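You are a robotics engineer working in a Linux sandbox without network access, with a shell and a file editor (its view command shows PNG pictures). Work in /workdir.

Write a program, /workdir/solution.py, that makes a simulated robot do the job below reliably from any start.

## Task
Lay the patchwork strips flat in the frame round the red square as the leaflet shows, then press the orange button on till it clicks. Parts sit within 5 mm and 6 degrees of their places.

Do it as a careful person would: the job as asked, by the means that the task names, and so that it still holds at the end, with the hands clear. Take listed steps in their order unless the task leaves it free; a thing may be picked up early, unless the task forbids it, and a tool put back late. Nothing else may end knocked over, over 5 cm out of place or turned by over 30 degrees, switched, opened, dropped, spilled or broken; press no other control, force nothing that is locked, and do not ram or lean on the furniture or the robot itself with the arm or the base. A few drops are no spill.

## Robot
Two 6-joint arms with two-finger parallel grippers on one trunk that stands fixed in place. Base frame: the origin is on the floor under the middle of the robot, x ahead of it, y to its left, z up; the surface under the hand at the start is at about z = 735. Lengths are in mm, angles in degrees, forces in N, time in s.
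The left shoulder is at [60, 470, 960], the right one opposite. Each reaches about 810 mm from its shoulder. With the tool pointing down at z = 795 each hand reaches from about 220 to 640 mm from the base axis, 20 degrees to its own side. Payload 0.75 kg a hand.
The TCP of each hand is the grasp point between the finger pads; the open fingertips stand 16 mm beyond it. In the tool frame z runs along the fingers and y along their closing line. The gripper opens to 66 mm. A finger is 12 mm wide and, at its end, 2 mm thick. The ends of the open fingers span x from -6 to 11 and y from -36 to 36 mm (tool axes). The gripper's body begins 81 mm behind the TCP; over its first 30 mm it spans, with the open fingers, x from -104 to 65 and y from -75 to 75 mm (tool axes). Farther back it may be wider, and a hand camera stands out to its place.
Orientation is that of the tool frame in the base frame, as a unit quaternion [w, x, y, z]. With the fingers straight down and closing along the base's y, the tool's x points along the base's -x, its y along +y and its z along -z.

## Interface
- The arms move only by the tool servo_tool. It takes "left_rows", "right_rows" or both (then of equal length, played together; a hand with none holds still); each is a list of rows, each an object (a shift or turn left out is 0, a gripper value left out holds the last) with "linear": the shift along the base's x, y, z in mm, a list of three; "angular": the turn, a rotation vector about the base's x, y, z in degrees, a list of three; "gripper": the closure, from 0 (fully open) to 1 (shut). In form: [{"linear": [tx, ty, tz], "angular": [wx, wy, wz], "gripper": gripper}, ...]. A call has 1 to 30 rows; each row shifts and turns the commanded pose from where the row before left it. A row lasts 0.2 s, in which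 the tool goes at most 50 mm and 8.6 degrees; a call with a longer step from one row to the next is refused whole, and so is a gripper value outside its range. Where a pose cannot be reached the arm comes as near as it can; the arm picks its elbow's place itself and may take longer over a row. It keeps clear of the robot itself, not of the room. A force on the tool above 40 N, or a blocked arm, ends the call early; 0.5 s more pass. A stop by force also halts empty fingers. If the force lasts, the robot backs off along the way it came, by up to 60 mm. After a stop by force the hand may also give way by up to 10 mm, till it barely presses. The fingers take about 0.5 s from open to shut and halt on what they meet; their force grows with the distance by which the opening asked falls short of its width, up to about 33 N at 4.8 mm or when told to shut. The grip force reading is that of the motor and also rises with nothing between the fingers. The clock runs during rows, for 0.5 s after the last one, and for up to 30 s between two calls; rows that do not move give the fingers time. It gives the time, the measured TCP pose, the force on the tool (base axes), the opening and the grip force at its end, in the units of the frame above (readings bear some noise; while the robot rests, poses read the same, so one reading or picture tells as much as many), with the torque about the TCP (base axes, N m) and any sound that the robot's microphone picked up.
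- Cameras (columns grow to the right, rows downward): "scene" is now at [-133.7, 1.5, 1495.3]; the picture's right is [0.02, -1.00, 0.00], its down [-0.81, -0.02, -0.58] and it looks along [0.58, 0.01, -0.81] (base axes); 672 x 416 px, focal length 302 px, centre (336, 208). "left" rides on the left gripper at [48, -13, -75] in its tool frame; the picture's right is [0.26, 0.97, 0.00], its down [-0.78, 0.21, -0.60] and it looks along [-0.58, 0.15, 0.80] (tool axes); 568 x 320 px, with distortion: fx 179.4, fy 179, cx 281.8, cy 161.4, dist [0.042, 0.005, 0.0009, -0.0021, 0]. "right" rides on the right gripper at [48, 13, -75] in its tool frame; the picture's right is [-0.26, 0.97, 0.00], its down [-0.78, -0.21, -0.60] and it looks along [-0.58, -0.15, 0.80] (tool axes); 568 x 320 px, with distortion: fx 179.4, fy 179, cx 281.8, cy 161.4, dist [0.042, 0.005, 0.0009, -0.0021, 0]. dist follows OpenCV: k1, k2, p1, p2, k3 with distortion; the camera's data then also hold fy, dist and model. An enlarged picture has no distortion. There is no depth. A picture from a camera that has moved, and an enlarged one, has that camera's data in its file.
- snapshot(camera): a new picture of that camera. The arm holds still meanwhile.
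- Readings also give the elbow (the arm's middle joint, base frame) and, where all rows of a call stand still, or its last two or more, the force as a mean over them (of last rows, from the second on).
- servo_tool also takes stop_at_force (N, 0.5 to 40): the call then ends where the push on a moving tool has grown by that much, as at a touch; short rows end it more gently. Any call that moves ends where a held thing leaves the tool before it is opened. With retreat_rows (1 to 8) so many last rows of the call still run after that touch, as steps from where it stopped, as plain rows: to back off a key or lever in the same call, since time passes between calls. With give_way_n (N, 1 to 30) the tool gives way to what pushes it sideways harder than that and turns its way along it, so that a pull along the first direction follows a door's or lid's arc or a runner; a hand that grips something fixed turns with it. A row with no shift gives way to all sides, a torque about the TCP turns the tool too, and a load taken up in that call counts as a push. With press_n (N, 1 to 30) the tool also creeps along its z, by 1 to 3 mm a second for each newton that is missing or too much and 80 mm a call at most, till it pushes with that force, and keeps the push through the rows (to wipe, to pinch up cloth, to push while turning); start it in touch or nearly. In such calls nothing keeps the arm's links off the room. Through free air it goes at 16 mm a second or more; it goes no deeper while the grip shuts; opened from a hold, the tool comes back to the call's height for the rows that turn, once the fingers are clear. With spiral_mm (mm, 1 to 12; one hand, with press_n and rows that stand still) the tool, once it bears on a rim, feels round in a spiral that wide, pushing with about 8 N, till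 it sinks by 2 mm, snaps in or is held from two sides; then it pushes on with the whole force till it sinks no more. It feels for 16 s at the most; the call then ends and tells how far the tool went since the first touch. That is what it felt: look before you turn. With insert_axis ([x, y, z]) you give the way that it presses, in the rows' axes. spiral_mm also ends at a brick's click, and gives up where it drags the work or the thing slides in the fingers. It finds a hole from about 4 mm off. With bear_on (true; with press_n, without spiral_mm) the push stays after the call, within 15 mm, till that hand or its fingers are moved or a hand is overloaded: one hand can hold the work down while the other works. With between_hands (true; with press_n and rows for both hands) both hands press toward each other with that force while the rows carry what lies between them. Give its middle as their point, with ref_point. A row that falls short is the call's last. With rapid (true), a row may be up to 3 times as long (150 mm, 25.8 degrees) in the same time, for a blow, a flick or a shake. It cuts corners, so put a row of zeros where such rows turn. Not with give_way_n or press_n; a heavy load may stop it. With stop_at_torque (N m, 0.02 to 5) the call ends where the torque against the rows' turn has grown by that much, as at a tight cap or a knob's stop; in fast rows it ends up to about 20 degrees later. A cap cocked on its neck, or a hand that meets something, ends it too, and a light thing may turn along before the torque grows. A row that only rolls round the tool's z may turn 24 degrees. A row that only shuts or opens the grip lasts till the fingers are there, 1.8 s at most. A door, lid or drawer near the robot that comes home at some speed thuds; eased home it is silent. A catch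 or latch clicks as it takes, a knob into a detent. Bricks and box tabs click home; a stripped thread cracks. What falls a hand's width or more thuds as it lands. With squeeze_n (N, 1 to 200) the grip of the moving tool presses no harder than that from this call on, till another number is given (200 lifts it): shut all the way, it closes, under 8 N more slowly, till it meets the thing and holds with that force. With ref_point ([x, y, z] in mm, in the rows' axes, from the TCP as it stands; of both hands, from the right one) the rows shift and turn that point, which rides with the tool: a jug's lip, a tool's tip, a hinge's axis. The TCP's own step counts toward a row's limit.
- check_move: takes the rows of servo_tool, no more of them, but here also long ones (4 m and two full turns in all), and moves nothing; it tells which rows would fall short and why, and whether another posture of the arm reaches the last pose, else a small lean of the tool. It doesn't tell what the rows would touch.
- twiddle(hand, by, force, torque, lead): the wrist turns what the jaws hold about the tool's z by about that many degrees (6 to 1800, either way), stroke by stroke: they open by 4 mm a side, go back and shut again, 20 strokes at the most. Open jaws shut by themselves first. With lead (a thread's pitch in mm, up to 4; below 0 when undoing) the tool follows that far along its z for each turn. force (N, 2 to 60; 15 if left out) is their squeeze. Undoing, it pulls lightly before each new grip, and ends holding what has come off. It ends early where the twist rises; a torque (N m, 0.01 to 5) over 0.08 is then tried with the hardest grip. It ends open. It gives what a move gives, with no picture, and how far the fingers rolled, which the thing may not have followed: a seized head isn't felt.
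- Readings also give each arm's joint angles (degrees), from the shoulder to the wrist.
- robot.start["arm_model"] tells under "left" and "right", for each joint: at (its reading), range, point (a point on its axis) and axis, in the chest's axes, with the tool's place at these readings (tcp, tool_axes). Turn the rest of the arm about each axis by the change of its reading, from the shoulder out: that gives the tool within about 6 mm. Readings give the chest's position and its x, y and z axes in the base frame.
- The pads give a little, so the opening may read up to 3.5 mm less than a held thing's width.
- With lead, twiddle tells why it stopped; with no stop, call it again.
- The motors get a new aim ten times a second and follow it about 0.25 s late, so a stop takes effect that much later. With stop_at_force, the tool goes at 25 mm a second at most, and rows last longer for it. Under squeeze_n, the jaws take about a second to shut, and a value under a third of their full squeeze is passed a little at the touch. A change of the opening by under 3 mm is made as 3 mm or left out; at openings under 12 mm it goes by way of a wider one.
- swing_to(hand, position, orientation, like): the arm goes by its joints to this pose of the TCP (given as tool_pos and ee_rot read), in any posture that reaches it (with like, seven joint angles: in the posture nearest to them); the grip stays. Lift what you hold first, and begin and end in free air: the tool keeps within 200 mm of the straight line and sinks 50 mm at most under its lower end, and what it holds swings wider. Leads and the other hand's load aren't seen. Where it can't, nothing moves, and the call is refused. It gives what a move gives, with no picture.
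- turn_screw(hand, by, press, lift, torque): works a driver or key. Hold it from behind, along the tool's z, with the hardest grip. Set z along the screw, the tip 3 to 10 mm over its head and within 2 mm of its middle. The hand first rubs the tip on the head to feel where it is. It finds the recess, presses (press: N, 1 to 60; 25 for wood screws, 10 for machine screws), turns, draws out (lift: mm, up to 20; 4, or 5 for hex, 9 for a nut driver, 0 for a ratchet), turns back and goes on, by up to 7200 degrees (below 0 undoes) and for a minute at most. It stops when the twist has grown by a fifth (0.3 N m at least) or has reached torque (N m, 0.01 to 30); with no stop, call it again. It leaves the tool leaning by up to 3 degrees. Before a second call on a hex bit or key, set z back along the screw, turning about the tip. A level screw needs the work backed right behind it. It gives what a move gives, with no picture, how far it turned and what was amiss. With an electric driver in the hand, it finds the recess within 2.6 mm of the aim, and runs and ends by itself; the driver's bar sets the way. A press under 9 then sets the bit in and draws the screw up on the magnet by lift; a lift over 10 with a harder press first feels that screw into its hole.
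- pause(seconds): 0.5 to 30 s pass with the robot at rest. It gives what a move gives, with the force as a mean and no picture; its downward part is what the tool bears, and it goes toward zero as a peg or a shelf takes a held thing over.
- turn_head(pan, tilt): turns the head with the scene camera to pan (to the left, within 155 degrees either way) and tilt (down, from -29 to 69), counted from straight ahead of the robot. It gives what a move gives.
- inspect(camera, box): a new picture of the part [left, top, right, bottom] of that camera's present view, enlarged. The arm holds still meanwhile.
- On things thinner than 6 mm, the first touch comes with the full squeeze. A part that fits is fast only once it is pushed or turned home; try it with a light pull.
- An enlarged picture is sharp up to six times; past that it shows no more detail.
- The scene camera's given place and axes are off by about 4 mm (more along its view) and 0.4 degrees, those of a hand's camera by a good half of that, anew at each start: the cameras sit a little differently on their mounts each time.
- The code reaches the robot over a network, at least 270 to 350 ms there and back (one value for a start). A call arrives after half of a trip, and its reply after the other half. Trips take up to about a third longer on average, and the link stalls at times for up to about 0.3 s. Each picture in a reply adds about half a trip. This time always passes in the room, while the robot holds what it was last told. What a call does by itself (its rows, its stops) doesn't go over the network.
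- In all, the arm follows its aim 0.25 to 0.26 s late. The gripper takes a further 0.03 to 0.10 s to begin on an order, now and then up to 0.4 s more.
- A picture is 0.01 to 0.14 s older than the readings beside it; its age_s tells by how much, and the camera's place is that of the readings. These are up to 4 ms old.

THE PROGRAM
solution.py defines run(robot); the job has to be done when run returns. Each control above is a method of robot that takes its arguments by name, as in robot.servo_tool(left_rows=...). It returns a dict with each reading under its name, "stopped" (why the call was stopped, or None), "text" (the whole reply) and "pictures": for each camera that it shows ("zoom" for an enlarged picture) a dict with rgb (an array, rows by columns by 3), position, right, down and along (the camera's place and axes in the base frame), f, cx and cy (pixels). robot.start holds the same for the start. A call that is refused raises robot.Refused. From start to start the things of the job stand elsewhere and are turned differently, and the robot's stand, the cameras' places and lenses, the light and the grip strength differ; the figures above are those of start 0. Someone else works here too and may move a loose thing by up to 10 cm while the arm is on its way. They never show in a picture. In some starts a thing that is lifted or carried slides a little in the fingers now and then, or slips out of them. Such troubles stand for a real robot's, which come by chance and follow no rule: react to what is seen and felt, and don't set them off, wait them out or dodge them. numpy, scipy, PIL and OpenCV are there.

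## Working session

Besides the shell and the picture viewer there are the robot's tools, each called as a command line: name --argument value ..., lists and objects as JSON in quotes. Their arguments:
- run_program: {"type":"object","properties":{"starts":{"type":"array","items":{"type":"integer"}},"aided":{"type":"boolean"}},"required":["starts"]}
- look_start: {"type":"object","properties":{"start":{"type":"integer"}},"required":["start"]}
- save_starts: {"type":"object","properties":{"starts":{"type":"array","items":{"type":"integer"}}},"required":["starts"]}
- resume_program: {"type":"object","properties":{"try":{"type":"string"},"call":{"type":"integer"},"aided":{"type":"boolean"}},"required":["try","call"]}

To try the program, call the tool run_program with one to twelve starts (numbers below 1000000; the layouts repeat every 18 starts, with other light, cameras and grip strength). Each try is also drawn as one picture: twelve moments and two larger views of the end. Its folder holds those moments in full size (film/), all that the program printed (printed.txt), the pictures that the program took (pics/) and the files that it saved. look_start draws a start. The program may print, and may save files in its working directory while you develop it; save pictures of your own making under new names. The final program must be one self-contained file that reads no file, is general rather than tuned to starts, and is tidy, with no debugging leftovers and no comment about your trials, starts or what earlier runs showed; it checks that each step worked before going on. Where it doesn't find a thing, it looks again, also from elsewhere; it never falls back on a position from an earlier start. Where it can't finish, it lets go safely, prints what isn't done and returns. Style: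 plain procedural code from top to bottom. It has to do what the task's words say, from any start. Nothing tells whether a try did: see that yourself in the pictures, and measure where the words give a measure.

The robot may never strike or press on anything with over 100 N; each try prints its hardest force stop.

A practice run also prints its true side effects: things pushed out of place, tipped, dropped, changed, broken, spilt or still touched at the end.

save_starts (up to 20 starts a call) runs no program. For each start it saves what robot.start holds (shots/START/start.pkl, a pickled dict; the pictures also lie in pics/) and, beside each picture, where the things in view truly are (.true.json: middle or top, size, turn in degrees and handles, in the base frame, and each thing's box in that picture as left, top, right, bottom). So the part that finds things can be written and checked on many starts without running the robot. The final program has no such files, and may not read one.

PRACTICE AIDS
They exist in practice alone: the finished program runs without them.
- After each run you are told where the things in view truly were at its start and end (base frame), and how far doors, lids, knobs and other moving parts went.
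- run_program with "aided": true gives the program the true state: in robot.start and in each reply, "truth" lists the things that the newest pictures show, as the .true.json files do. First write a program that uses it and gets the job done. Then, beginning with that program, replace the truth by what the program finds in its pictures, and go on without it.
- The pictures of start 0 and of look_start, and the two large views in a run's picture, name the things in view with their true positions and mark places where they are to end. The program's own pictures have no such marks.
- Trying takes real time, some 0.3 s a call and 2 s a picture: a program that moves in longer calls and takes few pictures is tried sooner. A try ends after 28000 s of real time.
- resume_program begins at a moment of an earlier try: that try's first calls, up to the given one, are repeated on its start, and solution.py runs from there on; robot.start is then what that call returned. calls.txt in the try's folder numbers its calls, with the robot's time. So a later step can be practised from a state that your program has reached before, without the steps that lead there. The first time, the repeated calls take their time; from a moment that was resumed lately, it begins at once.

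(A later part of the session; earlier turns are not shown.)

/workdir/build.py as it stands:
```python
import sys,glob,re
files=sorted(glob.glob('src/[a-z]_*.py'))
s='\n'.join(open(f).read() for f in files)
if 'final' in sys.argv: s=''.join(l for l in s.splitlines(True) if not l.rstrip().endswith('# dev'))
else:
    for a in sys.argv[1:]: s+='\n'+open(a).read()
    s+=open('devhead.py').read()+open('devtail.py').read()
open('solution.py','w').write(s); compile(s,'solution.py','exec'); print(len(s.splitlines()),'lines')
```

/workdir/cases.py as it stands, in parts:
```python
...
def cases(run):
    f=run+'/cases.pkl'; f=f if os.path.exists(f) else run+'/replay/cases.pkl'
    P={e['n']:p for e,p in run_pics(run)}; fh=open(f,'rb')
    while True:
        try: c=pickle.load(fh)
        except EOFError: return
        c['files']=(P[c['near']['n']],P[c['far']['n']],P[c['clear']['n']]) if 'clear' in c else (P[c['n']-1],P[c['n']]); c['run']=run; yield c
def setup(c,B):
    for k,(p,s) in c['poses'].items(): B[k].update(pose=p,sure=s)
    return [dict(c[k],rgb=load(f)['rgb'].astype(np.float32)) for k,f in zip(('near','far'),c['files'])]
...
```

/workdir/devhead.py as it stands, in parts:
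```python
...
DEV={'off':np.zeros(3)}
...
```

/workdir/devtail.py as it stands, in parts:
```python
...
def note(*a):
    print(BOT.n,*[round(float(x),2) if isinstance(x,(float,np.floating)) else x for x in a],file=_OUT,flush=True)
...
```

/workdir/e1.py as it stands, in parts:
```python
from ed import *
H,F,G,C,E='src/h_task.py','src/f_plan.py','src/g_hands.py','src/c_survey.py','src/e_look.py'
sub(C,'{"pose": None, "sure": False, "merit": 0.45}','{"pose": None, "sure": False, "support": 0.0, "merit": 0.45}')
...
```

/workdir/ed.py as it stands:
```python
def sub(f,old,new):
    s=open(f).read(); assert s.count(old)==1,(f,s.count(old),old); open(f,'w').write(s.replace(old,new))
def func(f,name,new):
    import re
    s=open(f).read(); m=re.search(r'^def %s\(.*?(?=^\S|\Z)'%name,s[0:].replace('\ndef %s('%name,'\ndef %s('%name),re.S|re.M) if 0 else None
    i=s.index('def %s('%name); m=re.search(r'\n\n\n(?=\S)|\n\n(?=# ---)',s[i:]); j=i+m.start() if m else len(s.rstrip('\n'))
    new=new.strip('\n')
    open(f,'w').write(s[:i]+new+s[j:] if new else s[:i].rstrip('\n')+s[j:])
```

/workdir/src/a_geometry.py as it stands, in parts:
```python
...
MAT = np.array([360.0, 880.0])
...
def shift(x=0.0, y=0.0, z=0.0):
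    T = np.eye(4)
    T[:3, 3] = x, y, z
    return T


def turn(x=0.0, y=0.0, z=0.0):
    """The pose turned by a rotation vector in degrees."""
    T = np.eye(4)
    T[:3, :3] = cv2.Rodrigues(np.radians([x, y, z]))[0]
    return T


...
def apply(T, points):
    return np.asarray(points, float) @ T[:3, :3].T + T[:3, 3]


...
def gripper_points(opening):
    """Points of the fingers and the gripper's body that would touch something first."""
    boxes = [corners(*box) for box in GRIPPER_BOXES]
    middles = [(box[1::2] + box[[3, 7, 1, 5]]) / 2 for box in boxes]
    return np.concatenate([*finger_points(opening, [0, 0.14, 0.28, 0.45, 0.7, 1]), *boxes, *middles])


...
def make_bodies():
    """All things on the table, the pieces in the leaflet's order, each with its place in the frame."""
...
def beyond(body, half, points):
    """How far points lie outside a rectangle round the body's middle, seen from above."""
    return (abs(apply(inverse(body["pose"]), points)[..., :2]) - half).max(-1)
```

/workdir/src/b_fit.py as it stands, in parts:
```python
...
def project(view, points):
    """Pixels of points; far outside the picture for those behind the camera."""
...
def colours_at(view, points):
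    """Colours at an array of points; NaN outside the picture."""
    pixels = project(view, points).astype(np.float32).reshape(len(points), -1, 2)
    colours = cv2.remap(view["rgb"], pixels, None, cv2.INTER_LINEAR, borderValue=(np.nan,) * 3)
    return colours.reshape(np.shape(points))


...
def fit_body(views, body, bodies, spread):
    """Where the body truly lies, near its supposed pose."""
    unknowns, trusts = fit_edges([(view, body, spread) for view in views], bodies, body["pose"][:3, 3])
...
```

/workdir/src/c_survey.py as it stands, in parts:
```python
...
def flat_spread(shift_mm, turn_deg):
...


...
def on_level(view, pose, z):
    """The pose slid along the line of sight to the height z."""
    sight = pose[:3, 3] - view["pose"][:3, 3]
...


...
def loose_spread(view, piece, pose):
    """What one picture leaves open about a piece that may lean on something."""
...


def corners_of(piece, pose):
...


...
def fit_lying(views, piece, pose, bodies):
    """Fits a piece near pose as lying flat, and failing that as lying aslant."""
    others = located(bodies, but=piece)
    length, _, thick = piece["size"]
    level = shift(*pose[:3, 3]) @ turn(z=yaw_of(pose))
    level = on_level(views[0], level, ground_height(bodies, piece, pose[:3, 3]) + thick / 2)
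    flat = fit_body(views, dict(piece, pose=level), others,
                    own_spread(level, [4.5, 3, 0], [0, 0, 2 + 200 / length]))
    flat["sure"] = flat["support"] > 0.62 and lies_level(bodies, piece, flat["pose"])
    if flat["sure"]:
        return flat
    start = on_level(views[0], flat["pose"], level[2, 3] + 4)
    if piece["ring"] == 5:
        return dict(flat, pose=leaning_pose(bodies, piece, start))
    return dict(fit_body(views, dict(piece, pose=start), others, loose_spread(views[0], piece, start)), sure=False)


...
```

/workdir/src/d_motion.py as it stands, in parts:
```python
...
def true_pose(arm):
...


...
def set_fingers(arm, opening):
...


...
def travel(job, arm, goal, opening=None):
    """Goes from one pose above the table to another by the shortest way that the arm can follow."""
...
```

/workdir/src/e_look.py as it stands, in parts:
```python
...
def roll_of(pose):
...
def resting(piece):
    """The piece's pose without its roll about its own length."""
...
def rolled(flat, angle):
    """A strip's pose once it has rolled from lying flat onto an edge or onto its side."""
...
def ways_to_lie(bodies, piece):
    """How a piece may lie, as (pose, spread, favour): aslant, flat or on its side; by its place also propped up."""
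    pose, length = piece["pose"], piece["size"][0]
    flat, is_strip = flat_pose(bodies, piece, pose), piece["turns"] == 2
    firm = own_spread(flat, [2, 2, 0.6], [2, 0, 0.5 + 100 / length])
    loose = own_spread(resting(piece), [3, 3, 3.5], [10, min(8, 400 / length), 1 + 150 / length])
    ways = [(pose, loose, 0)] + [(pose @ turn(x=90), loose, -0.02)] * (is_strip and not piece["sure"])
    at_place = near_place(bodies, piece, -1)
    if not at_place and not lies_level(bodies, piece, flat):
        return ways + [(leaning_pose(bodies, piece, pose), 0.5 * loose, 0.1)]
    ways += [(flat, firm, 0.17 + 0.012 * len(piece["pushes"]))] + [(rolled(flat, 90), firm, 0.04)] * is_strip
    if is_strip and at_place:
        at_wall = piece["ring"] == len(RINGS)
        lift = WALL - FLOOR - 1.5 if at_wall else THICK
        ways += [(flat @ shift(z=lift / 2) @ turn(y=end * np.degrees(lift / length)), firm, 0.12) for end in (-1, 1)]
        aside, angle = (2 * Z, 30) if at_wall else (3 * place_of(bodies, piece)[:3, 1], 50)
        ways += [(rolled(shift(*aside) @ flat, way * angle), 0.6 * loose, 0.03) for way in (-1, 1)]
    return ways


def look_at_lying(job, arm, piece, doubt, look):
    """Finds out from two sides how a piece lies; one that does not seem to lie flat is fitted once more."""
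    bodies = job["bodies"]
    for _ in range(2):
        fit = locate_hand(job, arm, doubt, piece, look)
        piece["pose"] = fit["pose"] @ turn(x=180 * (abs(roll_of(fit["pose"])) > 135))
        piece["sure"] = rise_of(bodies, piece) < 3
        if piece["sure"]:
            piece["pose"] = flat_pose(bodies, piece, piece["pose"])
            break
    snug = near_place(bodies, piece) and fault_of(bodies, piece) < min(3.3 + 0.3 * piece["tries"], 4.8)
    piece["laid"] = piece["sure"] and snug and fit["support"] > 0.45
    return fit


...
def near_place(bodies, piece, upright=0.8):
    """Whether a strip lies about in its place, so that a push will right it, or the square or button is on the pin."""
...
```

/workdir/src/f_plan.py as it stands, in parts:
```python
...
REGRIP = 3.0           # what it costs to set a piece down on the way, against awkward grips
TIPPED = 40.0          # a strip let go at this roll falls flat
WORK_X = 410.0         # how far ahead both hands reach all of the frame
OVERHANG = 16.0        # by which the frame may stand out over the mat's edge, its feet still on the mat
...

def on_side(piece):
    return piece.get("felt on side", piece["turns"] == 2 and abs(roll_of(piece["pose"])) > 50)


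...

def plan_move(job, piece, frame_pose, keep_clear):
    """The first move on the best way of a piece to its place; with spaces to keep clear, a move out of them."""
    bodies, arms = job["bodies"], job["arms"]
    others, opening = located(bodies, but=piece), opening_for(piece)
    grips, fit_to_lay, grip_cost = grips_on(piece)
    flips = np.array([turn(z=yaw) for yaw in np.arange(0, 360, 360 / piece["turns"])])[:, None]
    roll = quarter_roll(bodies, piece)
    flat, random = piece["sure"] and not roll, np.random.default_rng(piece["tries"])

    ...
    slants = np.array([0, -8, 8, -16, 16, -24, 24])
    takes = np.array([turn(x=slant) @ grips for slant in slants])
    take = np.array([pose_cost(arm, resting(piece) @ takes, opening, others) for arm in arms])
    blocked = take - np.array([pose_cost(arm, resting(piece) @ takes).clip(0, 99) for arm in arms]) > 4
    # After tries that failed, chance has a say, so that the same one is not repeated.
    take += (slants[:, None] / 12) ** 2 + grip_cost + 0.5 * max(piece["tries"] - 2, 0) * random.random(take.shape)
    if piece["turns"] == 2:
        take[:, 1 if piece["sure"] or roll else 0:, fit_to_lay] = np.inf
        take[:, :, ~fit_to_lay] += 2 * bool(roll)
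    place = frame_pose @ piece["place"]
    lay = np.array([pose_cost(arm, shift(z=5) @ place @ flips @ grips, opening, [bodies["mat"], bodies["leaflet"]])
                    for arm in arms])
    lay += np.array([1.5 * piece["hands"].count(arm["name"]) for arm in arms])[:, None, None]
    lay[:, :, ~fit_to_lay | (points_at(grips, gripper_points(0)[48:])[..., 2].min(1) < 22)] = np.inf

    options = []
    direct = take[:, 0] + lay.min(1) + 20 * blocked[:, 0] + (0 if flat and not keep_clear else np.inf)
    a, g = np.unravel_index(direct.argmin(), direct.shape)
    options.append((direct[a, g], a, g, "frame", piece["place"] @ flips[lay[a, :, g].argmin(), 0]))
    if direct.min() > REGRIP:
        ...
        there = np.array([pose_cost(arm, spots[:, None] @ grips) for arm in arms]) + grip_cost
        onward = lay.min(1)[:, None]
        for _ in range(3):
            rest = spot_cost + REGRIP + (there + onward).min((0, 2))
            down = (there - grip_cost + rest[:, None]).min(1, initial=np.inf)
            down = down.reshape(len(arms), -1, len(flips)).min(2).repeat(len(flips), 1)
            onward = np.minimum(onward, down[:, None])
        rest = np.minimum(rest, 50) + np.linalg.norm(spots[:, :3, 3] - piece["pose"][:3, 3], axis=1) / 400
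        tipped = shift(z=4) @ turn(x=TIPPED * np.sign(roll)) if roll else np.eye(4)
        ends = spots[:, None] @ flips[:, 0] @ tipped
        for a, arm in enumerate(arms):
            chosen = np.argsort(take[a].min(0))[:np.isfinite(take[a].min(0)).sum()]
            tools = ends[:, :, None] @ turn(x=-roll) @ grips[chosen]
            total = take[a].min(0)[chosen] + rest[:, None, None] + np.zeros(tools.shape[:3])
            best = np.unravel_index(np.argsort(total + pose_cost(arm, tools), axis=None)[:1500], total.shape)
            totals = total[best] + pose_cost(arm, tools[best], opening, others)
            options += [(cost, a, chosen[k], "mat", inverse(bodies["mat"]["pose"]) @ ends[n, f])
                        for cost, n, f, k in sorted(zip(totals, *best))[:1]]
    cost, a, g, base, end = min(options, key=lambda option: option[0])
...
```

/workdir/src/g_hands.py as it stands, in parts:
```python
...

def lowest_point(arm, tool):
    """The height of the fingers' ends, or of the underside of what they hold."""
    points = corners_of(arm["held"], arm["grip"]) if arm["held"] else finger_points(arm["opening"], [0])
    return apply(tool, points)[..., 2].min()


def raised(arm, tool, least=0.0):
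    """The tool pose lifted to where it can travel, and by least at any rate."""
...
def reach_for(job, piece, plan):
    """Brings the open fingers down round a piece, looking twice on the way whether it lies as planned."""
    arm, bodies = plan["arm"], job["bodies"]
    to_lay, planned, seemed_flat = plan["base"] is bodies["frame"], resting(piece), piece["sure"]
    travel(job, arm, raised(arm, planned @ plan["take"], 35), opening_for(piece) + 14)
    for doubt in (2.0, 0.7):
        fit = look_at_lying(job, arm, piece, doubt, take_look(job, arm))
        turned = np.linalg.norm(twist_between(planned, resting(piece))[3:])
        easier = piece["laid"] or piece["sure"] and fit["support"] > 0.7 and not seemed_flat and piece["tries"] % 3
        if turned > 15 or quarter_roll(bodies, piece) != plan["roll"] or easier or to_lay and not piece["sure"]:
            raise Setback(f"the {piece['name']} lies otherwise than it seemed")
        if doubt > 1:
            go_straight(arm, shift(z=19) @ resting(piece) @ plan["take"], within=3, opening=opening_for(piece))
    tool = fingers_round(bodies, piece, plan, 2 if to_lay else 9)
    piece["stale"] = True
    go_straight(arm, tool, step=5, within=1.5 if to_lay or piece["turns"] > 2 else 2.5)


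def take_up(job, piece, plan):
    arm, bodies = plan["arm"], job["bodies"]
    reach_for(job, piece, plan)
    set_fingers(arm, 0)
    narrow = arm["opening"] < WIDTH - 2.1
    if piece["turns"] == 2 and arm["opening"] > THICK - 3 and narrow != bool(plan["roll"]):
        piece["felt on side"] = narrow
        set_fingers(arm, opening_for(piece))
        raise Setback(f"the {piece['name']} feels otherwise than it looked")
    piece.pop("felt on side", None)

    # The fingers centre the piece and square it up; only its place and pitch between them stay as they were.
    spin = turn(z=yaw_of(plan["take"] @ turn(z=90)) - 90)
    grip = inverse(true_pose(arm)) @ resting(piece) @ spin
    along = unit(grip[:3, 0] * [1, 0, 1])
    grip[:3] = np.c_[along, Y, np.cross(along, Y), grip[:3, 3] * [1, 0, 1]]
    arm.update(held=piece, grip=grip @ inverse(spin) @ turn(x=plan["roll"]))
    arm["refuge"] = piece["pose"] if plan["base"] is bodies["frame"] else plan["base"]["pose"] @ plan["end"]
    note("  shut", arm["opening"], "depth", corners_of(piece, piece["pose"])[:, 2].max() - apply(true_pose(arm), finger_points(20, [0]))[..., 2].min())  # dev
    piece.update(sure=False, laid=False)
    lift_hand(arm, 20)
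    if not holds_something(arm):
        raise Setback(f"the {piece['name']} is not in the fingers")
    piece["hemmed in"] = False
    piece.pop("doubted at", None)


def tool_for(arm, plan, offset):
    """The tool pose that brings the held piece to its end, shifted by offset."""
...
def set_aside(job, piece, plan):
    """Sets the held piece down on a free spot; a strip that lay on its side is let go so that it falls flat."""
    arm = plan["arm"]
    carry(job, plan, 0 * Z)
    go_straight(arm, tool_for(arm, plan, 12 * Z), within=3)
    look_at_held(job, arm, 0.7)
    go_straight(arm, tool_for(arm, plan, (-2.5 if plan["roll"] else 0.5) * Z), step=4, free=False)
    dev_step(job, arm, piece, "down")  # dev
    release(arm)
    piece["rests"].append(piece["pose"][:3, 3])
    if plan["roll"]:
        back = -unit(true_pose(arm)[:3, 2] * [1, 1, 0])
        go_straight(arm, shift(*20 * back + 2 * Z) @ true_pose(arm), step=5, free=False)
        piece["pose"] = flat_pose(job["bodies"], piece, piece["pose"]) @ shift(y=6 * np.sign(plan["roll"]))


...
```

View /workdir/pics/m.png

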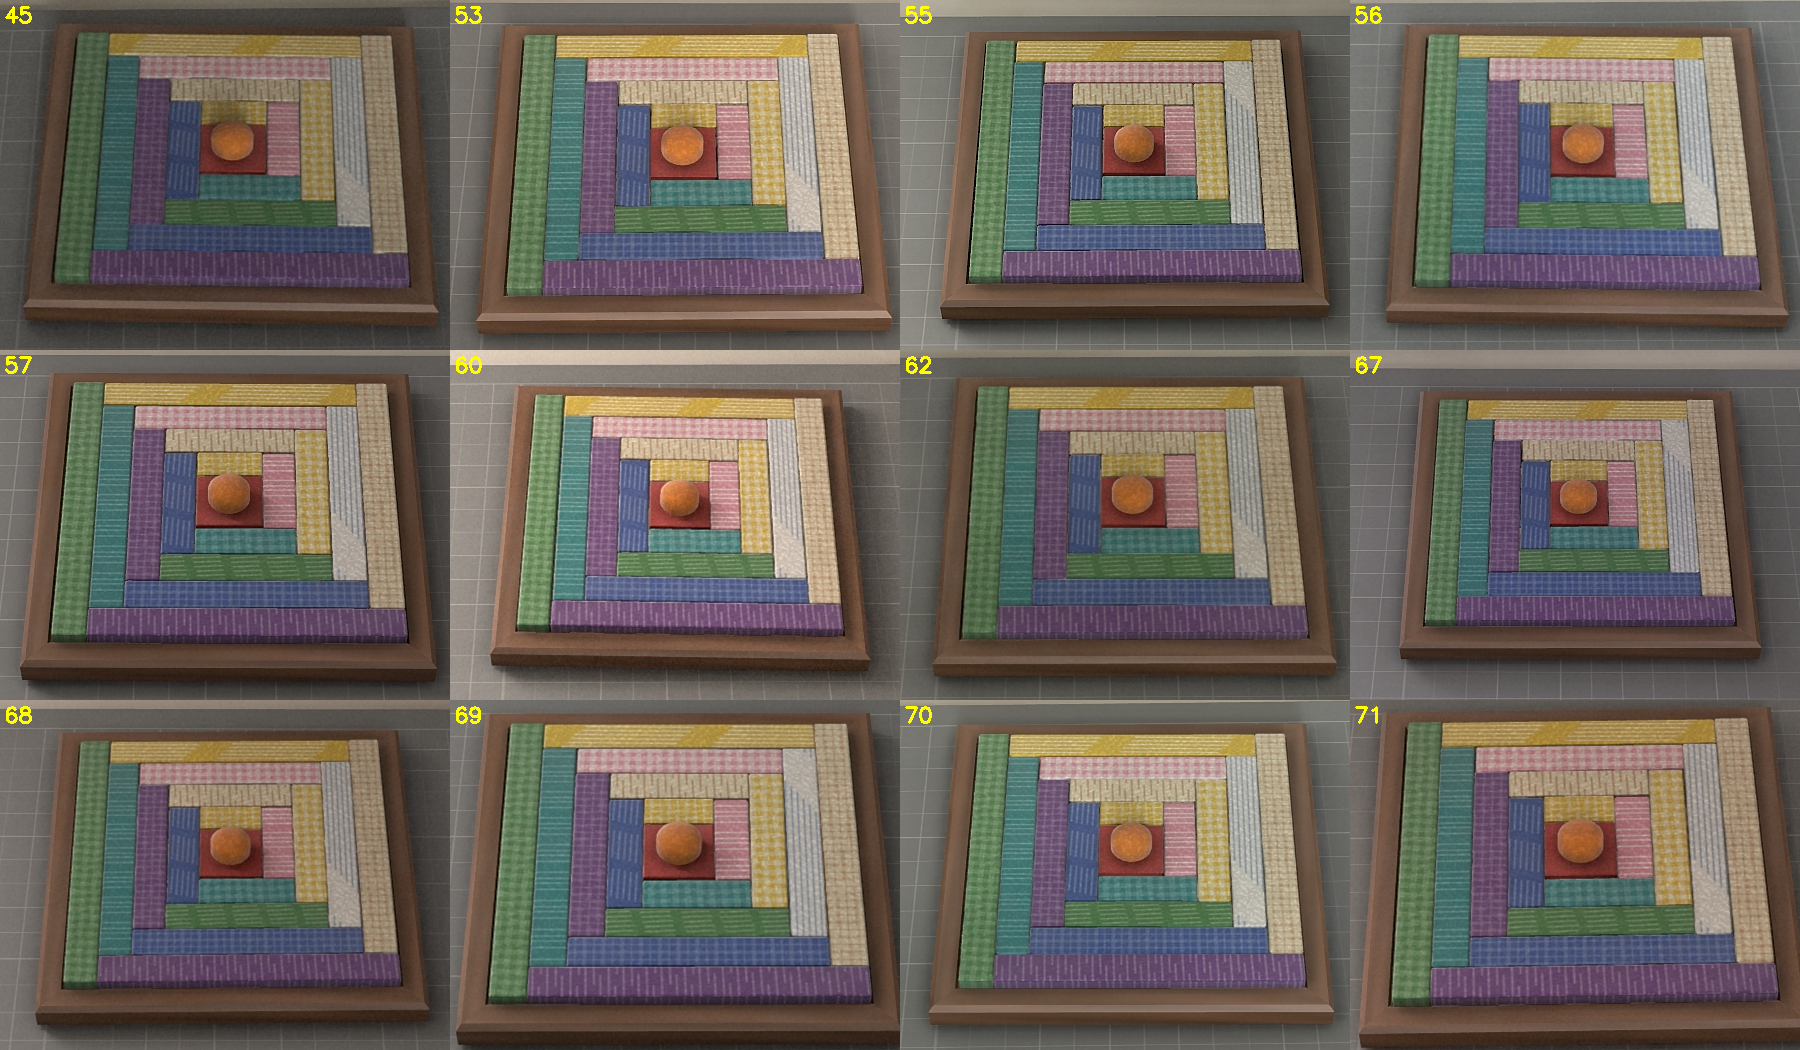

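```bash
cd /workdir && grep -h SETBACK runs/02[67]_*/notes.txt runs/03[02]_*/notes.txt | sed -E 's/^[0-9]+ SETBACK //; s/[a-z]+ [0-9]+ mm strip/STRIP/; s/row [0-9]+ \([a-z]+/row/' | sort | uniq -c | sort -rn; grep -lE "left the tool|slipped|not in the fingers" runs/02[67]_*/notes.txt runs/03[02]_*/notes.txt | tr '\n' ' '
cat > exp/button.py <<'E'
_in_place=in_place; _ptc=press_till_click; _carry=carry
def in_place(bodies,piece): return piece['turns']==2 or _in_place(bodies,piece)
def press_till_click(arm,button):
    DEV['p']=DEV.get('p',0)+1
    if DEV['p']>1 or arm['clicks']: _ptc(arm,button)
def carry(job,plan,offset):
    arm=plan['arm']; k='d'+arm['held']['name']; DEV[k]=DEV.get(k,0)+1
    if DEV[k]<=2:
        r=np.random.default_rng(BOT.n+int(abs(arm['read'][0,3])*100))
        travel(job,arm,raised(arm,tool_for(arm,plan,np.r_[r.normal(size=2)*(60 if DEV[k]==1 else 14),0]),20))
        note('DROP',arm['held']['name'],true_pose(arm)[:3,3]); set_fingers(arm,arm['opening']+8); set_fingers(arm,0)
    _carry(job,plan,offset)
E
python3 build.py exp/button.py
```

```text
     75 the STRIP lies otherwise than it seemed
     44 the hand has come down on something
     11 the STRIP is not where it should be
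      8 the frame is not where it was
      5 the table does not look as it did
      4 the orange button lies otherwise than it seemed
      3 the red square lies otherwise than it seemed
      3 the orange button is not where it should be
      3 the STRIP has come down on something
      3 the STRIP feels otherwise than it looked
      2 there is no room for the fingers at the STRIP
      2 the STRIP is not in the fingers
      1 the hand does not get where it should
      1 stopped in row hand): the held thing left the tool; the commanded pose is now the measured one
      1 stopped in row hand): the force on the tool passed its limit at 40 N (the readings are from after the stop); the commanded pose is now the measured one
runs/030_start45/notes.txt runs/030_start48/notes.txt runs/032_start62/notes.txt 2112 lines
```

run_program --starts '[1,2,3,8]' --aided true

```text
start 1: the program ran to its end; ended at 1814 s after 875 calls; force stops 0; side effects: none; picture: runs/033_start1/film.png
truly, at the start (base frame, mm): patchwork frame middle [510.0, -10.0, 755.0], turned -90.0 degrees; red centre square middle [321.0, -67.0, 749.0], turned -159.0 degrees; yellow patchwork strip middle [339.0, 205.0, 749.0], turned 16.0 degrees; pink patchwork strip middle [459.0, -171.0, 749.0], turned 125.0 degrees; teal patchwork strip middle [548.0, 364.0, 749.0], turned -92.0 degrees; blue patchwork strip middle [622.0, 167.0, 749.0], turned -153.0 degrees; cream patchwork strip middle [320.0, -342.0, 749.0], turned 159.0 degrees; yellow patchwork strip middle [380.0, 432.0, 749.0], turned -97.0 degrees; green patchwork strip middle [442.0, -386.0, 749.0], turned 104.0 degrees; purple patchwork strip middle [513.0, -220.0, 749.0], turned -88.0 degrees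; pink patchwork strip middle [362.0, 298.0, 749.0], turned 97.0 degrees; white patchwork strip middle [324.0, -181.0, 749.0], turned 61.0 degrees; blue patchwork strip middle [589.0, 318.0, 749.0], turned -94.0 degrees; teal patchwork strip middle [664.0, 360.0, 748.0], turned 104.0 degrees; yellow patchwork strip middle [370.0, -466.0, 748.0], turned 106.0 degrees; cream patchwork strip middle [487.0, 304.0, 749.0], turned -89.0 degrees
truly, at the end (base frame, mm): patchwork frame middle [509.0, -12.0, 755.0], turned -90.0 degrees; red centre square middle [508.0, -12.0, 756.0], turned 90.0 degrees; yellow patchwork strip middle [339.0, 205.0, 749.0], turned 16.0 degrees; pink patchwork strip middle [459.0, -171.0, 749.0], turned 125.0 degrees; teal patchwork strip middle [548.0, 364.0, 749.0], turned -92.0 degrees; blue patchwork strip middle [622.0, 167.0, 749.0], turned -153.0 degrees; cream patchwork strip middle [320.0, -342.0, 749.0], turned 159.0 degrees; yellow patchwork strip middle [379.0, 432.0, 749.0], turned -98.0 degrees; green patchwork strip middle [442.0, -386.0, 749.0], turned 104.0 degrees; purple patchwork strip middle [513.0, -220.0, 749.0], turned -88.0 degrees; pink patchwork strip middle [362.0, 298.0, 749.0], turned 97.0 degrees; white patchwork strip middle [324.0, -181.0, 749.0], turned 61.0 degrees; blue patchwork strip middle [589.0, 318.0, 749.0], turned -94.0 degrees; teal patchwork strip middle [665.0, 360.0, 747.0], turned 103.0 degrees; yellow patchwork strip middle [369.0, -467.0, 748.0], turned 107.0 degrees; cream patchwork strip middle [487.0, 304.0, 749.0], turned -89.0 degrees
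Looking again: the red square slipped out
Looking again: the red square slipped out
Looking again: the red square lies otherwise than it seemed
Looking again: stopped in row 6 (left hand): the held thing left the tool; the commanded pose is now the measured one
Looking again: the red square is not where it should be
Looking again: the orange button slipped out
Looking again: the orange button slipped out
Looking again: the orange button lies otherwise than it seemed
Looking again: the orange button lies otherwise than it seemed
Looking again: the orange button does not go onto the pin
Looking again: the orange button lies otherwise than it seemed
Looking again: the orange button does not go onto the pin
Looking again: the hand does not get where it should
Looking again: the orange button does not go onto the pin
Looking again: the orange button does not go onto the pin
Looking again: the orange button does not go onto the pin
Not done. Not in place: orange button
calls 875 real 1609 cpu 209

start 2: the program ran to its end; ended at 1768 s after 864 calls; force stops 0; side effects: none; picture: runs/033_start2/film.png
truly, at the start (base frame, mm): patchwork frame middle [510.0, -10.0, 755.0], turned -90.0 degrees; red centre square middle [343.0, -70.0, 749.0], turned -78.0 degrees; yellow patchwork strip middle [303.0, -6.0, 749.0], turned -168.0 degrees; pink patchwork strip middle [308.0, -146.0, 749.0], turned -118.0 degrees; teal patchwork strip middle [548.0, 364.0, 749.0], turned -92.0 degrees; blue patchwork strip middle [623.0, 157.0, 749.0], turned 54.0 degrees; cream patchwork strip middle [337.0, -414.0, 749.0], turned -82.0 degrees; yellow patchwork strip middle [377.0, 413.0, 749.0], turned -137.0 degrees; green patchwork strip middle [518.0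, -364.0, 749.0], turned -93.0 degrees; purple patchwork strip middle [513.0, -220.0, 749.0], turned -88.0 degrees; pink patchwork strip middle [325.0, 165.0, 749.0], turned -86.0 degrees; white patchwork strip middle [358.0, -275.0, 749.0], turned -74.0 degrees; blue patchwork strip middle [638.0, 341.0, 749.0], turned -113.0 degrees; teal patchwork strip middle [546.0, 220.0, 749.0], turned -90.0 degrees; yellow patchwork strip middle [434.0, -334.0, 749.0], turned -89.0 degrees; cream patchwork strip middle [487.0, 304.0, 749.0], turned -89.0 degrees
truly, at the end (base frame, mm): patchwork frame middle [509.0, -11.0, 755.0], turned -90.0 degrees; red centre square middle [509.0, -11.0, 756.0], turned 0.0 degrees; yellow patchwork strip middle [303.0, -6.0, 749.0], turned -168.0 degrees; pink patchwork strip middle [308.0, -146.0, 749.0], turned -118.0 degrees; teal patchwork strip middle [548.0, 364.0, 749.0], turned -92.0 degrees; blue patchwork strip middle [623.0, 157.0, 749.0], turned 54.0 degrees; cream patchwork strip middle [337.0, -414.0, 749.0], turned -82.0 degrees; yellow patchwork strip middle [377.0, 413.0, 749.0], turned -137.0 degrees; green patchwork strip middle [518.0, -364.0, 749.0], turned -93.0 degrees; purple patchwork strip middle [513.0, -220.0, 749.0], turned -88.0 degrees; pink patchwork strip middle [325.0, 165.0, 749.0], turned -86.0 degrees; white patchwork strip middle [358.0, -275.0, 749.0], turned -74.0 degrees; blue patchwork strip middle [638.0, 341.0, 749.0], turned -114.0 degrees; teal patchwork strip middle [546.0, 220.0, 749.0], turned -90.0 degrees; yellow patchwork strip middle [434.0, -334.0, 749.0], turned -89.0 degrees; cream patchwork strip middle [487.0, 304.0, 749.0], turned -89.0 degrees
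Looking again: the red square slipped out
Looking again: the red square slipped out
Looking again: the orange button slipped out
Looking again: the orange button lies otherwise than it seemed
Looking again: the orange button slipped out
Looking again: the orange button does not go onto the pin
Looking again: the orange button does not go onto the pin
Looking again: the orange button does not go onto the pin
Looking again: the orange button lies otherwise than it seemed
Looking again: the orange button does not go onto the pin
Looking again: the orange button lies otherwise than it seemed
Looking again: the orange button lies otherwise than it seemed
Looking again: the orange button does not go onto the pin
Looking again: the orange button lies otherwise than it seemed
Looking again: the orange button does not go onto the pin
Looking again: the orange button lies otherwise than it seemed
Not done. Not in place: orange button
calls 864 real 1587 cpu 181

start 3: the program ran to its end; ended at 297 s after 147 calls; force stops 0; side effects: none; picture: runs/033_start3/film.png
truly, at the start (base frame, mm): patchwork frame middle [510.0, -10.0, 755.0], turned -90.0 degrees; red centre square middle [343.0, -70.0, 749.0], turned -78.0 degrees; yellow patchwork strip middle [420.0, 203.0, 749.0], turned 0.0 degrees; pink patchwork strip middle [501.0, -317.0, 749.0], turned 164.0 degrees; teal patchwork strip middle [301.0, 387.0, 749.0], turned -104.0 degrees; blue patchwork strip middle [620.0, 155.0, 749.0], turned -135.0 degrees; cream patchwork strip middle [337.0, -471.0, 747.0], turned 63.0 degrees; yellow patchwork strip middle [440.0, 440.0, 748.0], turned -102.0 degrees; green patchwork strip middle [397.0, -412.0, 749.0], turned 93.0 degrees; purple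 patchwork strip middle [495.0, -203.0, 749.0], turned -93.0 degrees; pink patchwork strip middle [344.0, 149.0, 749.0], turned 102.0 degrees; white patchwork strip middle [341.0, -206.0, 749.0], turned -58.0 degrees; blue patchwork strip middle [612.0, 324.0, 749.0], turned -90.0 degrees; teal patchwork strip middle [546.0, 220.0, 749.0], turned -90.0 degrees; yellow patchwork strip middle [359.0, -322.0, 749.0], turned -180.0 degrees; cream patchwork strip middle [487.0, 304.0, 749.0], turned -89.0 degrees
truly, at the end (base frame, mm): patchwork frame middle [502.0, -12.0, 755.0], turned -90.0 degrees; red centre square middle [505.0, -29.0, 767.0], turned -86.0 degrees; yellow patchwork strip middle [420.0, 203.0, 749.0], turned 0.0 degrees; pink patchwork strip middle [501.0, -317.0, 749.0], turned 164.0 degrees; teal patchwork strip middle [301.0, 387.0, 749.0], turned -104.0 degrees; blue patchwork strip middle [620.0, 155.0, 749.0], turned -135.0 degrees; cream patchwork strip middle [337.0, -471.0, 747.0], turned 63.0 degrees; yellow patchwork strip middle [440.0, 440.0, 748.0], turned -102.0 degrees; green patchwork strip middle [397.0, -412.0, 749.0], turned 93.0 degrees; purple patchwork strip middle [495.0, -203.0, 749.0], turned -93.0 degrees; pink patchwork strip middle [344.0, 149.0, 749.0], turned 102.0 degrees; white patchwork strip middle [341.0, -206.0, 749.0], turned -58.0 degrees; blue patchwork strip middle [612.0, 324.0, 749.0], turned -90.0 degrees; teal patchwork strip middle [546.0, 220.0, 749.0], turned -90.0 degrees; yellow patchwork strip middle [359.0, -322.0, 749.0], turned -180.0 degrees; cream patchwork strip middle [487.0, 304.0, 749.0], turned -89.0 degrees
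Looking again: the red square is not where it should be
Looking again: stopped in row 4 (right hand): the held thing left the tool; the commanded pose is now the measured one
Looking again: the red square is not where it should be
Looking again: the red square is not where it should be
Looking again: the red square is nowhere to be seen
Looking again: the red square is nowhere to be seen
Not done. Not in place: red square, orange button
calls 147 real 263 cpu 63

start 8: the program ran to its end; ended at 2728 s after 1355 calls; force stops 0; side effects: none; picture: runs/033_start8/film.png
truly, at the start (base frame, mm): patchwork frame middle [512.0, -20.0, 755.0], turned -90.0 degrees; red centre square middle [349.0, -39.0, 749.0], turned -84.0 degrees; yellow patchwork strip middle [481.0, 150.0, 749.0], turned -93.0 degrees; pink patchwork strip middle [299.0, -207.0, 749.0], turned 105.0 degrees; teal patchwork strip middle [443.0, 416.0, 749.0], turned -110.0 degrees; blue patchwork strip middle [609.0, 171.0, 749.0], turned -87.0 degrees; cream patchwork strip middle [387.0, -445.0, 749.0], turned -77.0 degrees; yellow patchwork strip middle [349.0, 431.0, 748.0], turned 95.0 degrees; green patchwork strip middle [571.0, -446.0, 749.0], turned -69.0 degrees; purple patchwork strip middle [487.0, -203.0, 749.0], turned 43.0 degrees; pink patchwork strip middle [336.0, 149.0, 749.0], turned -106.0 degrees; white patchwork strip middle [361.0, -241.0, 749.0], turned -89.0 degrees; blue patchwork strip middle [610.0, 345.0, 749.0], turned 67.0 degrees; teal patchwork strip middle [547.0, 211.0, 749.0], turned -90.0 degrees; yellow patchwork strip middle [333.0, -447.0, 749.0], turned -84.0 degrees; cream patchwork strip middle [487.0, 294.0, 749.0],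 turned -89.0 degrees
truly, at the end (base frame, mm): patchwork frame middle [514.0, -19.0, 755.0], turned -90.0 degrees; red centre square middle [513.0, -19.0, 756.0], turned -179.0 degrees; yellow patchwork strip middle [481.0, 150.0, 749.0], turned -93.0 degrees; pink patchwork strip middle [299.0, -207.0, 749.0], turned 106.0 degrees; teal patchwork strip middle [444.0, 416.0, 749.0], turned -110.0 degrees; blue patchwork strip middle [609.0, 171.0, 749.0], turned -87.0 degrees; cream patchwork strip middle [387.0, -445.0, 749.0], turned -77.0 degrees; yellow patchwork strip middle [351.0, 431.0, 748.0], turned 96.0 degrees; green patchwork strip middle [571.0, -446.0, 749.0], turned -69.0 degrees; purple patchwork strip middle [488.0, -203.0, 749.0], turned 43.0 degrees; pink patchwork strip middle [336.0, 149.0, 749.0], turned -106.0 degrees; white patchwork strip middle [361.0, -241.0, 749.0], turned -89.0 degrees; blue patchwork strip middle [610.0, 345.0, 749.0], turned 67.0 degrees; teal patchwork strip middle [547.0, 211.0, 749.0], turned -90.0 degrees; yellow patchwork strip middle [333.0, -447.0, 749.0], turned -84.0 degrees; cream patchwork strip middle [487.0, 294.0, 749.0], turned -89.0 degrees
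Looking again: the red square slipped out
Looking again: the red square slipped out
Looking again: the orange button is not where it should be
Looking again: the orange button slipped out
Looking again: the orange button slipped out
Looking again: the orange button does not go onto the pin
Looking again: the orange button does not go onto the pin
Looking again: the orange button does not go onto the pin
Looking again: the orange button does not go onto the pin
Looking again: the orange button does not go onto the pin
Looking again: the orange button does not go onto the pin
Looking again: the orange button does not go onto the pin
Looking again: the orange button does not go onto the pin
Looking again: the orange button does not go onto the pin
Looking again: the orange button does not go onto the pin
Looking again: the orange button does not go onto the pin
Looking again: the orange button does not go onto the pin
Not done. Not in place: orange button
calls 1355 real 2375 cpu 207
```

```bash
cd /workdir && for s in 1 2 8; do grep -E "DROP|PLAN orange|shut|found orange|does not go" runs/033_start$s/notes.txt | cut -c1-110 | awk '/DROP orange/{f=1} f' | head -12; echo; done; grep -E "DROP|found|SETB" runs/033_start3/notes.txt | cut -c1-170
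```

```text
173 DROP orange button [443.2 -89.7 789.1]
182   found orange button [448.2 -92.4 755. ] True 0.73 [1.1] 
182 PLAN orange button right frame cost 1.62 direct 1.62 grip [ -0. -90.  21.] slant 0 roll 0 [509.9 -13.2]
191   shut 23.7 depth 11.46
193 DROP orange button [521.9   5.4 794.6]
201   found orange button [518.   40.4 755. ] False 0.57 [0.9] 
201 PLAN orange button left mat cost 7.36 direct inf grip [ -6.1 180.   14. ] slant -8 roll 0 [489.7 146.4]
210   shut 24.1 depth 12.17
229 PLAN orange button left frame cost 3.16 direct 3.16 grip [  7.6 -30.   28. ] slant 0 roll 0 [509.9 -13.2]
237 PLAN orange button left mat cost 6.14 direct inf grip [4.6 0.  7. ] slant 0 roll 0 [542.9 200.5]
248 PLAN orange button left frame cost 3.38 direct 3.38 grip [  4.4 -60.   28. ] slant 0 roll 0 [509.9 -13.2]
257   shut 23.5 depth 9.44

151 DROP orange button [395.4 -68.9 805.5]
160   found orange button [408.3 -72.7 766.4] False 0.87 [1.] 
160 PLAN orange button right mat cost 6.54 direct inf grip [ 7.5  0.  21. ] slant -8 roll 0 [348.1 -79.1]
168 PLAN orange button right mat cost 5.65 direct inf grip [ 0. 90. 14.] slant 0 roll 0 [343.2 -69.2]
177   shut 24.1 depth 20.01
180 DROP orange button [354.8 -58.1 805.5]
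188   found orange button [ 343.5 -104.6  748. ] True 0.63 [1.] 
188 PLAN orange button right frame cost 2.53 direct 2.53 grip [ 0. 90. 21.] slant 0 roll 0 [508.8 -20.7]
196   shut 23.8 depth 11.27
276 SETBACK the orange button does not go onto the pin
285   found orange button [ 344.1 -101.3  748. ] True 0.62 [1.] 
285 PLAN orange button left frame cost 2.98 direct 2.98 grip [ -7.6 150.   28. ] slant 0 roll 0 [508.9 -20.6]

122 DROP orange button [510.9  18.5 793.6]
130   found orange button [510.9  25.3 755. ] True 0.64 [1.] 
130 PLAN orange button left frame cost 2.66 direct 2.66 grip [ -4.4 120.   28. ] slant 0 roll 0 [517.  -19.4]
140   shut 23.4 depth 8.5
143 DROP orange button [505.1 -16.2 805. ]
152   found orange button [482.6 -25.7 755. ] True 0.76 [1.1] 
152 PLAN orange button right frame cost 3.67 direct 3.67 grip [ -7.5 180.   21. ] slant 0 roll 0 [516.9 -19.4]
162   shut 23.7 depth 11.31
237 SETBACK the orange button does not go onto the pin
247   found orange button [481.6 -26.3 755. ] True 0.77 [1.1] 
247 PLAN orange button right frame cost 5.1 direct 5.1 grip [ -8.8 180.   28. ] slant 0 roll 0 [517.1 -19.3]
258   shut 23.7 depth 10.17

9   found yellow 100 mm strip [443.  433.3 747.2] False 0.8 [1.1] ERR [ 3.  -6.7 -0.8] yaw 0.4 tilt 6/6
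9   found cream 80 mm strip [ 343.9 -476.6  747. ] False 0.9 [1.4] ERR [ 6.9 -5.6 -0. ] yaw -5.3 tilt 2/6
43 DROP red square [523.1 -29.1 793.2]
48 SETBACK the red square is not where it should be
50 SETBACK stopped in row 4 (right hand): the held thing left the tool; the commanded pose is now the measured one
64   found red square [514.3 -45.  761.4] False 0.36 [0.7] ERR [ 8.8 -3.7 -6.6] yaw 32.4 tilt 12/90
72 SETBACK the red square is not where it should be
86   found red square [517.9 -41.3 759.4] False 0.31 [0.5] ERR [12.4  0.  -8.6] yaw 25.9 tilt 5/90
95 SETBACK the red square is not where it should be
121 SETBACK the red square is nowhere to be seen
144 SETBACK the red square is nowhere to be seen
```

```bash
cd /workdir && cat > t60.py <<'E'
from cases import *
# crops round the piece in hand + scene pictures:  run:n ...
ims=[]
for a in sys.argv[1:]:
    r,n=a.split(':'); r='runs/'+r
    c=[c for c in cases(r) if c['n']>=int(n) and c['piece']][0]; B=make_bodies(); V=setup(c,B); p=B[c['piece']]['pose'][:3,3]; col=[]
    for v in V:
        u=project(v,p); h=34*v['f'][0]/np.linalg.norm(p-v['pose'][:3,3]); k=130/h
        col.append(cv2.warpAffine((255*(v['rgb']/255)**.7).astype(np.uint8),np.array([[k,0,130-k*u[0]],[0,k,130-k*u[1]]]),(260,260),flags=cv2.INTER_CUBIC))
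    im=np.vstack(col).copy(); cv2.putText(im,'%s:%d'%(a.split(':')[0].replace('_start','s'),c['n']),(3,16),0,.5,(0,255,255),1); ims.append(im)
while len(ims)%6 and len(ims)>6: ims.append(0*ims[0])
cv2.imwrite('pics/m.png',np.vstack([np.hstack(ims[i:i+6]) for i in range(0,len(ims),6)])[:,:,::-1])
E
python3 t60.py 033_start1:187 033_start1:206 033_start1:253 033_start2:193 033_start8:135 033_start8:157 033_start3:66 033_start8:154 033_start2:190 033_start2:162 033_start1:203 033_start1:232
```

```text
(no output)
```

View /workdir/pics/m.png

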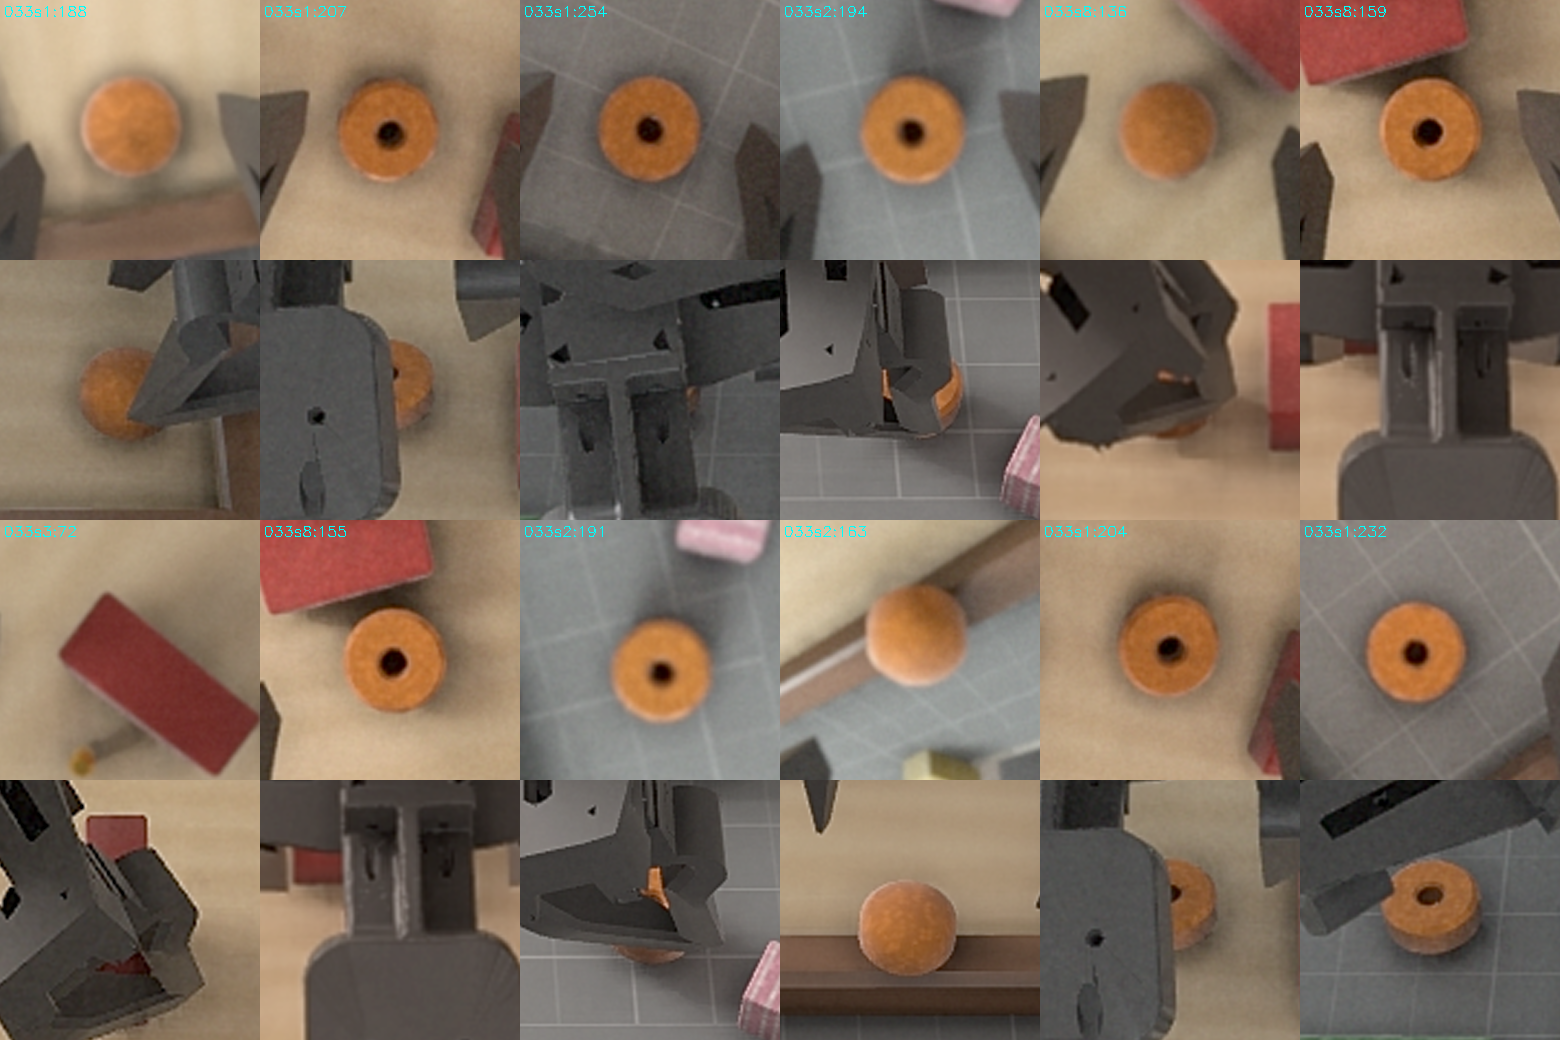

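```bash
cd /workdir && python3 - <<'E'
from ed import *
func('src/e_look.py','rolled','''def rolled(piece, flat, angle):
    """A piece's pose once it has rolled from lying flat onto an edge or onto its side."""
    height = abs(turn(x=angle)[2, 1:3]) @ piece["size"][1:]
    return flat @ shift(z=(height - piece["size"][2]) / 2) @ turn(x=angle)
''')
sub('src/e_look.py','rolled(flat, 90)','rolled(piece, flat, 90)')
sub('src/e_look.py','rolled(shift(*aside)','rolled(piece, shift(*aside)')
sub('src/e_look.py','''def look_at_lying(''','''def shows_hole(view, button):
    """Whether the button's underside is up, with its dark hole."""
    face = apply(button["pose"], np.mgrid[-9:10, -9:10, 7:8][..., 0].transpose(1, 2, 0))
    red = np.nan_to_num(colours_at(view, face)[..., 0])
    bright = red > 0.5 * np.median(red)
    return (ndimage.binary_fill_holes(bright) & ~bright).sum() > 8


def look_at_lying(''')
sub('src/e_look.py','''    snug = near_place(bodies, piece) and fault_of''','''    if piece["ring"] == 5:
        piece["overturned"] = shows_hole(fit["views"][0], piece)
    snug = near_place(bodies, piece) and fault_of''')
sub('src/c_survey.py','''    return dict(fit_body(views, dict(piece, pose=start), others, loose_spread(views[0], piece, start)), sure=False)
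''','''    fits = [fit_body(views, dict(piece, pose=start), others, loose_spread(views[0], piece, start))]
    if piece["ring"] == 0 and fits[0]["support"] < 0.62:
        middle = on_level(views[0], level, level[2, 3] + (length - thick) / 2)
        fits += [fit_body(views, dict(piece, pose=middle @ turn(z=yaw) @ turn(x=90)), others, flat_spread(5, 9))
                 for yaw in range(0, 180, 20)]
    return dict(max(fits, key=lambda fit: fit["support"]), sure=False)
''')
sub('src/c_survey.py','''as lying flat, and failing that as lying aslant."""''','''as lying flat, and failing that as lying aslant, or the square as standing on edge."""''')
s=open('src/f_plan.py').read()
a=s.index('def on_side'); b=s.index('def plan_move')
s=s[:a]+'''def roll_to_undo(bodies, piece):
    """For an overturned piece, its roll by which it has tipped away from the mat's nearest edge; else 0."""
    if not piece.get("overturned", abs(roll_of(piece["pose"])) > 50):
        return 0
    sides = beyond(bodies["mat"], MAT / 2, apply(resting(piece), [Y, -Y]))
    return 180 if piece["ring"] == 5 else -90 if sides[0] > sides[1] else 90


def tipped_back(piece, roll):
    """How an overturned piece is let go so that it falls flat; under the button, the gripper needs room."""
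    if piece["ring"] == 5:
        return rolled(piece, shift(z=42), 62)
    return rolled(piece, np.eye(4), 40 * np.sign(roll))


'''+s[b:]
s=s.replace('quarter_roll','roll_to_undo').replace('''TIPPED = 40.0          # a strip let go at this roll falls flat\n''','')
s=s.replace('''        tipped = shift(z=4) @ turn(x=TIPPED * np.sign(roll)) if roll else np.eye(4)
        ends = spots[:, None] @ flips[:, 0] @ tipped
''','''        ends = spots[:, None] @ flips[:, 0] @ (tipped_back(piece, roll) if roll else np.eye(4))
''')
s=s.replace('''        take[:, :, ~fit_to_lay] += 2 * bool(roll)
''','''        take[:, :, ~fit_to_lay] += 2 * bool(roll)
    elif roll:
        take[:, 1:] = np.inf
''')
open('src/f_plan.py','w').write(s)
s=open('src/g_hands.py').read()
s=s.replace('quarter_roll','roll_to_undo').replace('felt on side','overturned').replace('(-2.5 if plan["roll"] else 0.5)','(-3 if plan["roll"] else 0.5)')
s=s.replace('a strip that lay on its side is let go so that it falls flat','one that was overturned is let go so that it falls flat')
open('src/g_hands.py','w').write(s)
func('src/g_hands.py','lowest_point','''def lowest_point(arm, tool):
    """The height of the lowest part of the gripper, or of what it holds."""
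    points = gripper_points(arm["opening"])
    if arm["held"]:
        points = np.r_[points, corners_of(arm["held"], arm["grip"])]
    return apply(tool, points)[:, 2].min()
''')
E
cat > t61.py <<'E'
from cases import *
for r in sorted(glob.glob('runs/02[67]_*')+glob.glob('runs/03[023]_*')):
    o=[]
    for c in cases(r):
        if c['piece']=='orange button' and not c['held']:
            B=make_bodies(); V=setup(c,B)
            o.append(int(shows_hole(V[0],B['orange button'])))
    if any(o) or '033' in r: print(r,''.join(map(str,o)))
E
python3 t61.py; python3 build.py exp/button.py; grep -n "ROUND" runs/033_start8/notes.txt | sed -n 6,9p | cut -c1-60; grep -n "ROUND" runs/033_start2/notes.txt | sed -n 6,10p | cut -c1-60; sed -n '145,150p' runs/033_start8/calls.txt | cut -c1-100;  sed -n '58,62p' runs/033_start3/calls.txt | cut -c1-100
```

```text
runs/033_start1 0000111111111111111111111111111111111
runs/033_start2 00000000110111111111111111111111
runs/033_start3 
runs/033_start8 00000111111111111111111111111
2134 lines
108:130 ROUND frame [517.  -19.4] 0.58 re40(-0.8 -0.4 -0.0d)
127:152 ROUND frame [516.9 -19.4] 0.59 re40(-0.9 -0.3 -0.2d)
218:247 ROUND frame [517.1 -19.3] 0.6 re40(-1.0 -0.3 -0.2d)
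306:339 ROUND frame [517.2 -19.2] 0.62 re40(-1.1 -0.3 -0.3d)
140:168 ROUND frame [508.8 -20.7] -0.01 re40(-0.7 -0.4 -0.7d
160:188 ROUND frame [508.8 -20.7] -0.02 re40(-0.7 -0.4 -0.7d
253:285 ROUND frame [508.9 -20.6] 0.02 re40(-0.7 -0.5 -0.8d)
347:387 ROUND frame [509.  -20.7] 0.01 re40(-0.7 -0.5 -0.8d)
365:413 ROUND frame [509.  -20.7] 0.01 re40(-0.7 -0.5 -0.8d)
145 307.4 s servo_tool
146 309.3 s servo_tool
147 311.4 s servo_tool
148 318.3 s servo_tool
149 319.7 s servo_tool
150 320.0 s inspect
58 114.4 s inspect
59 118.5 s servo_tool
60 118.9 s snapshot
61 119.5 s inspect
62 123.8 s servo_tool
```

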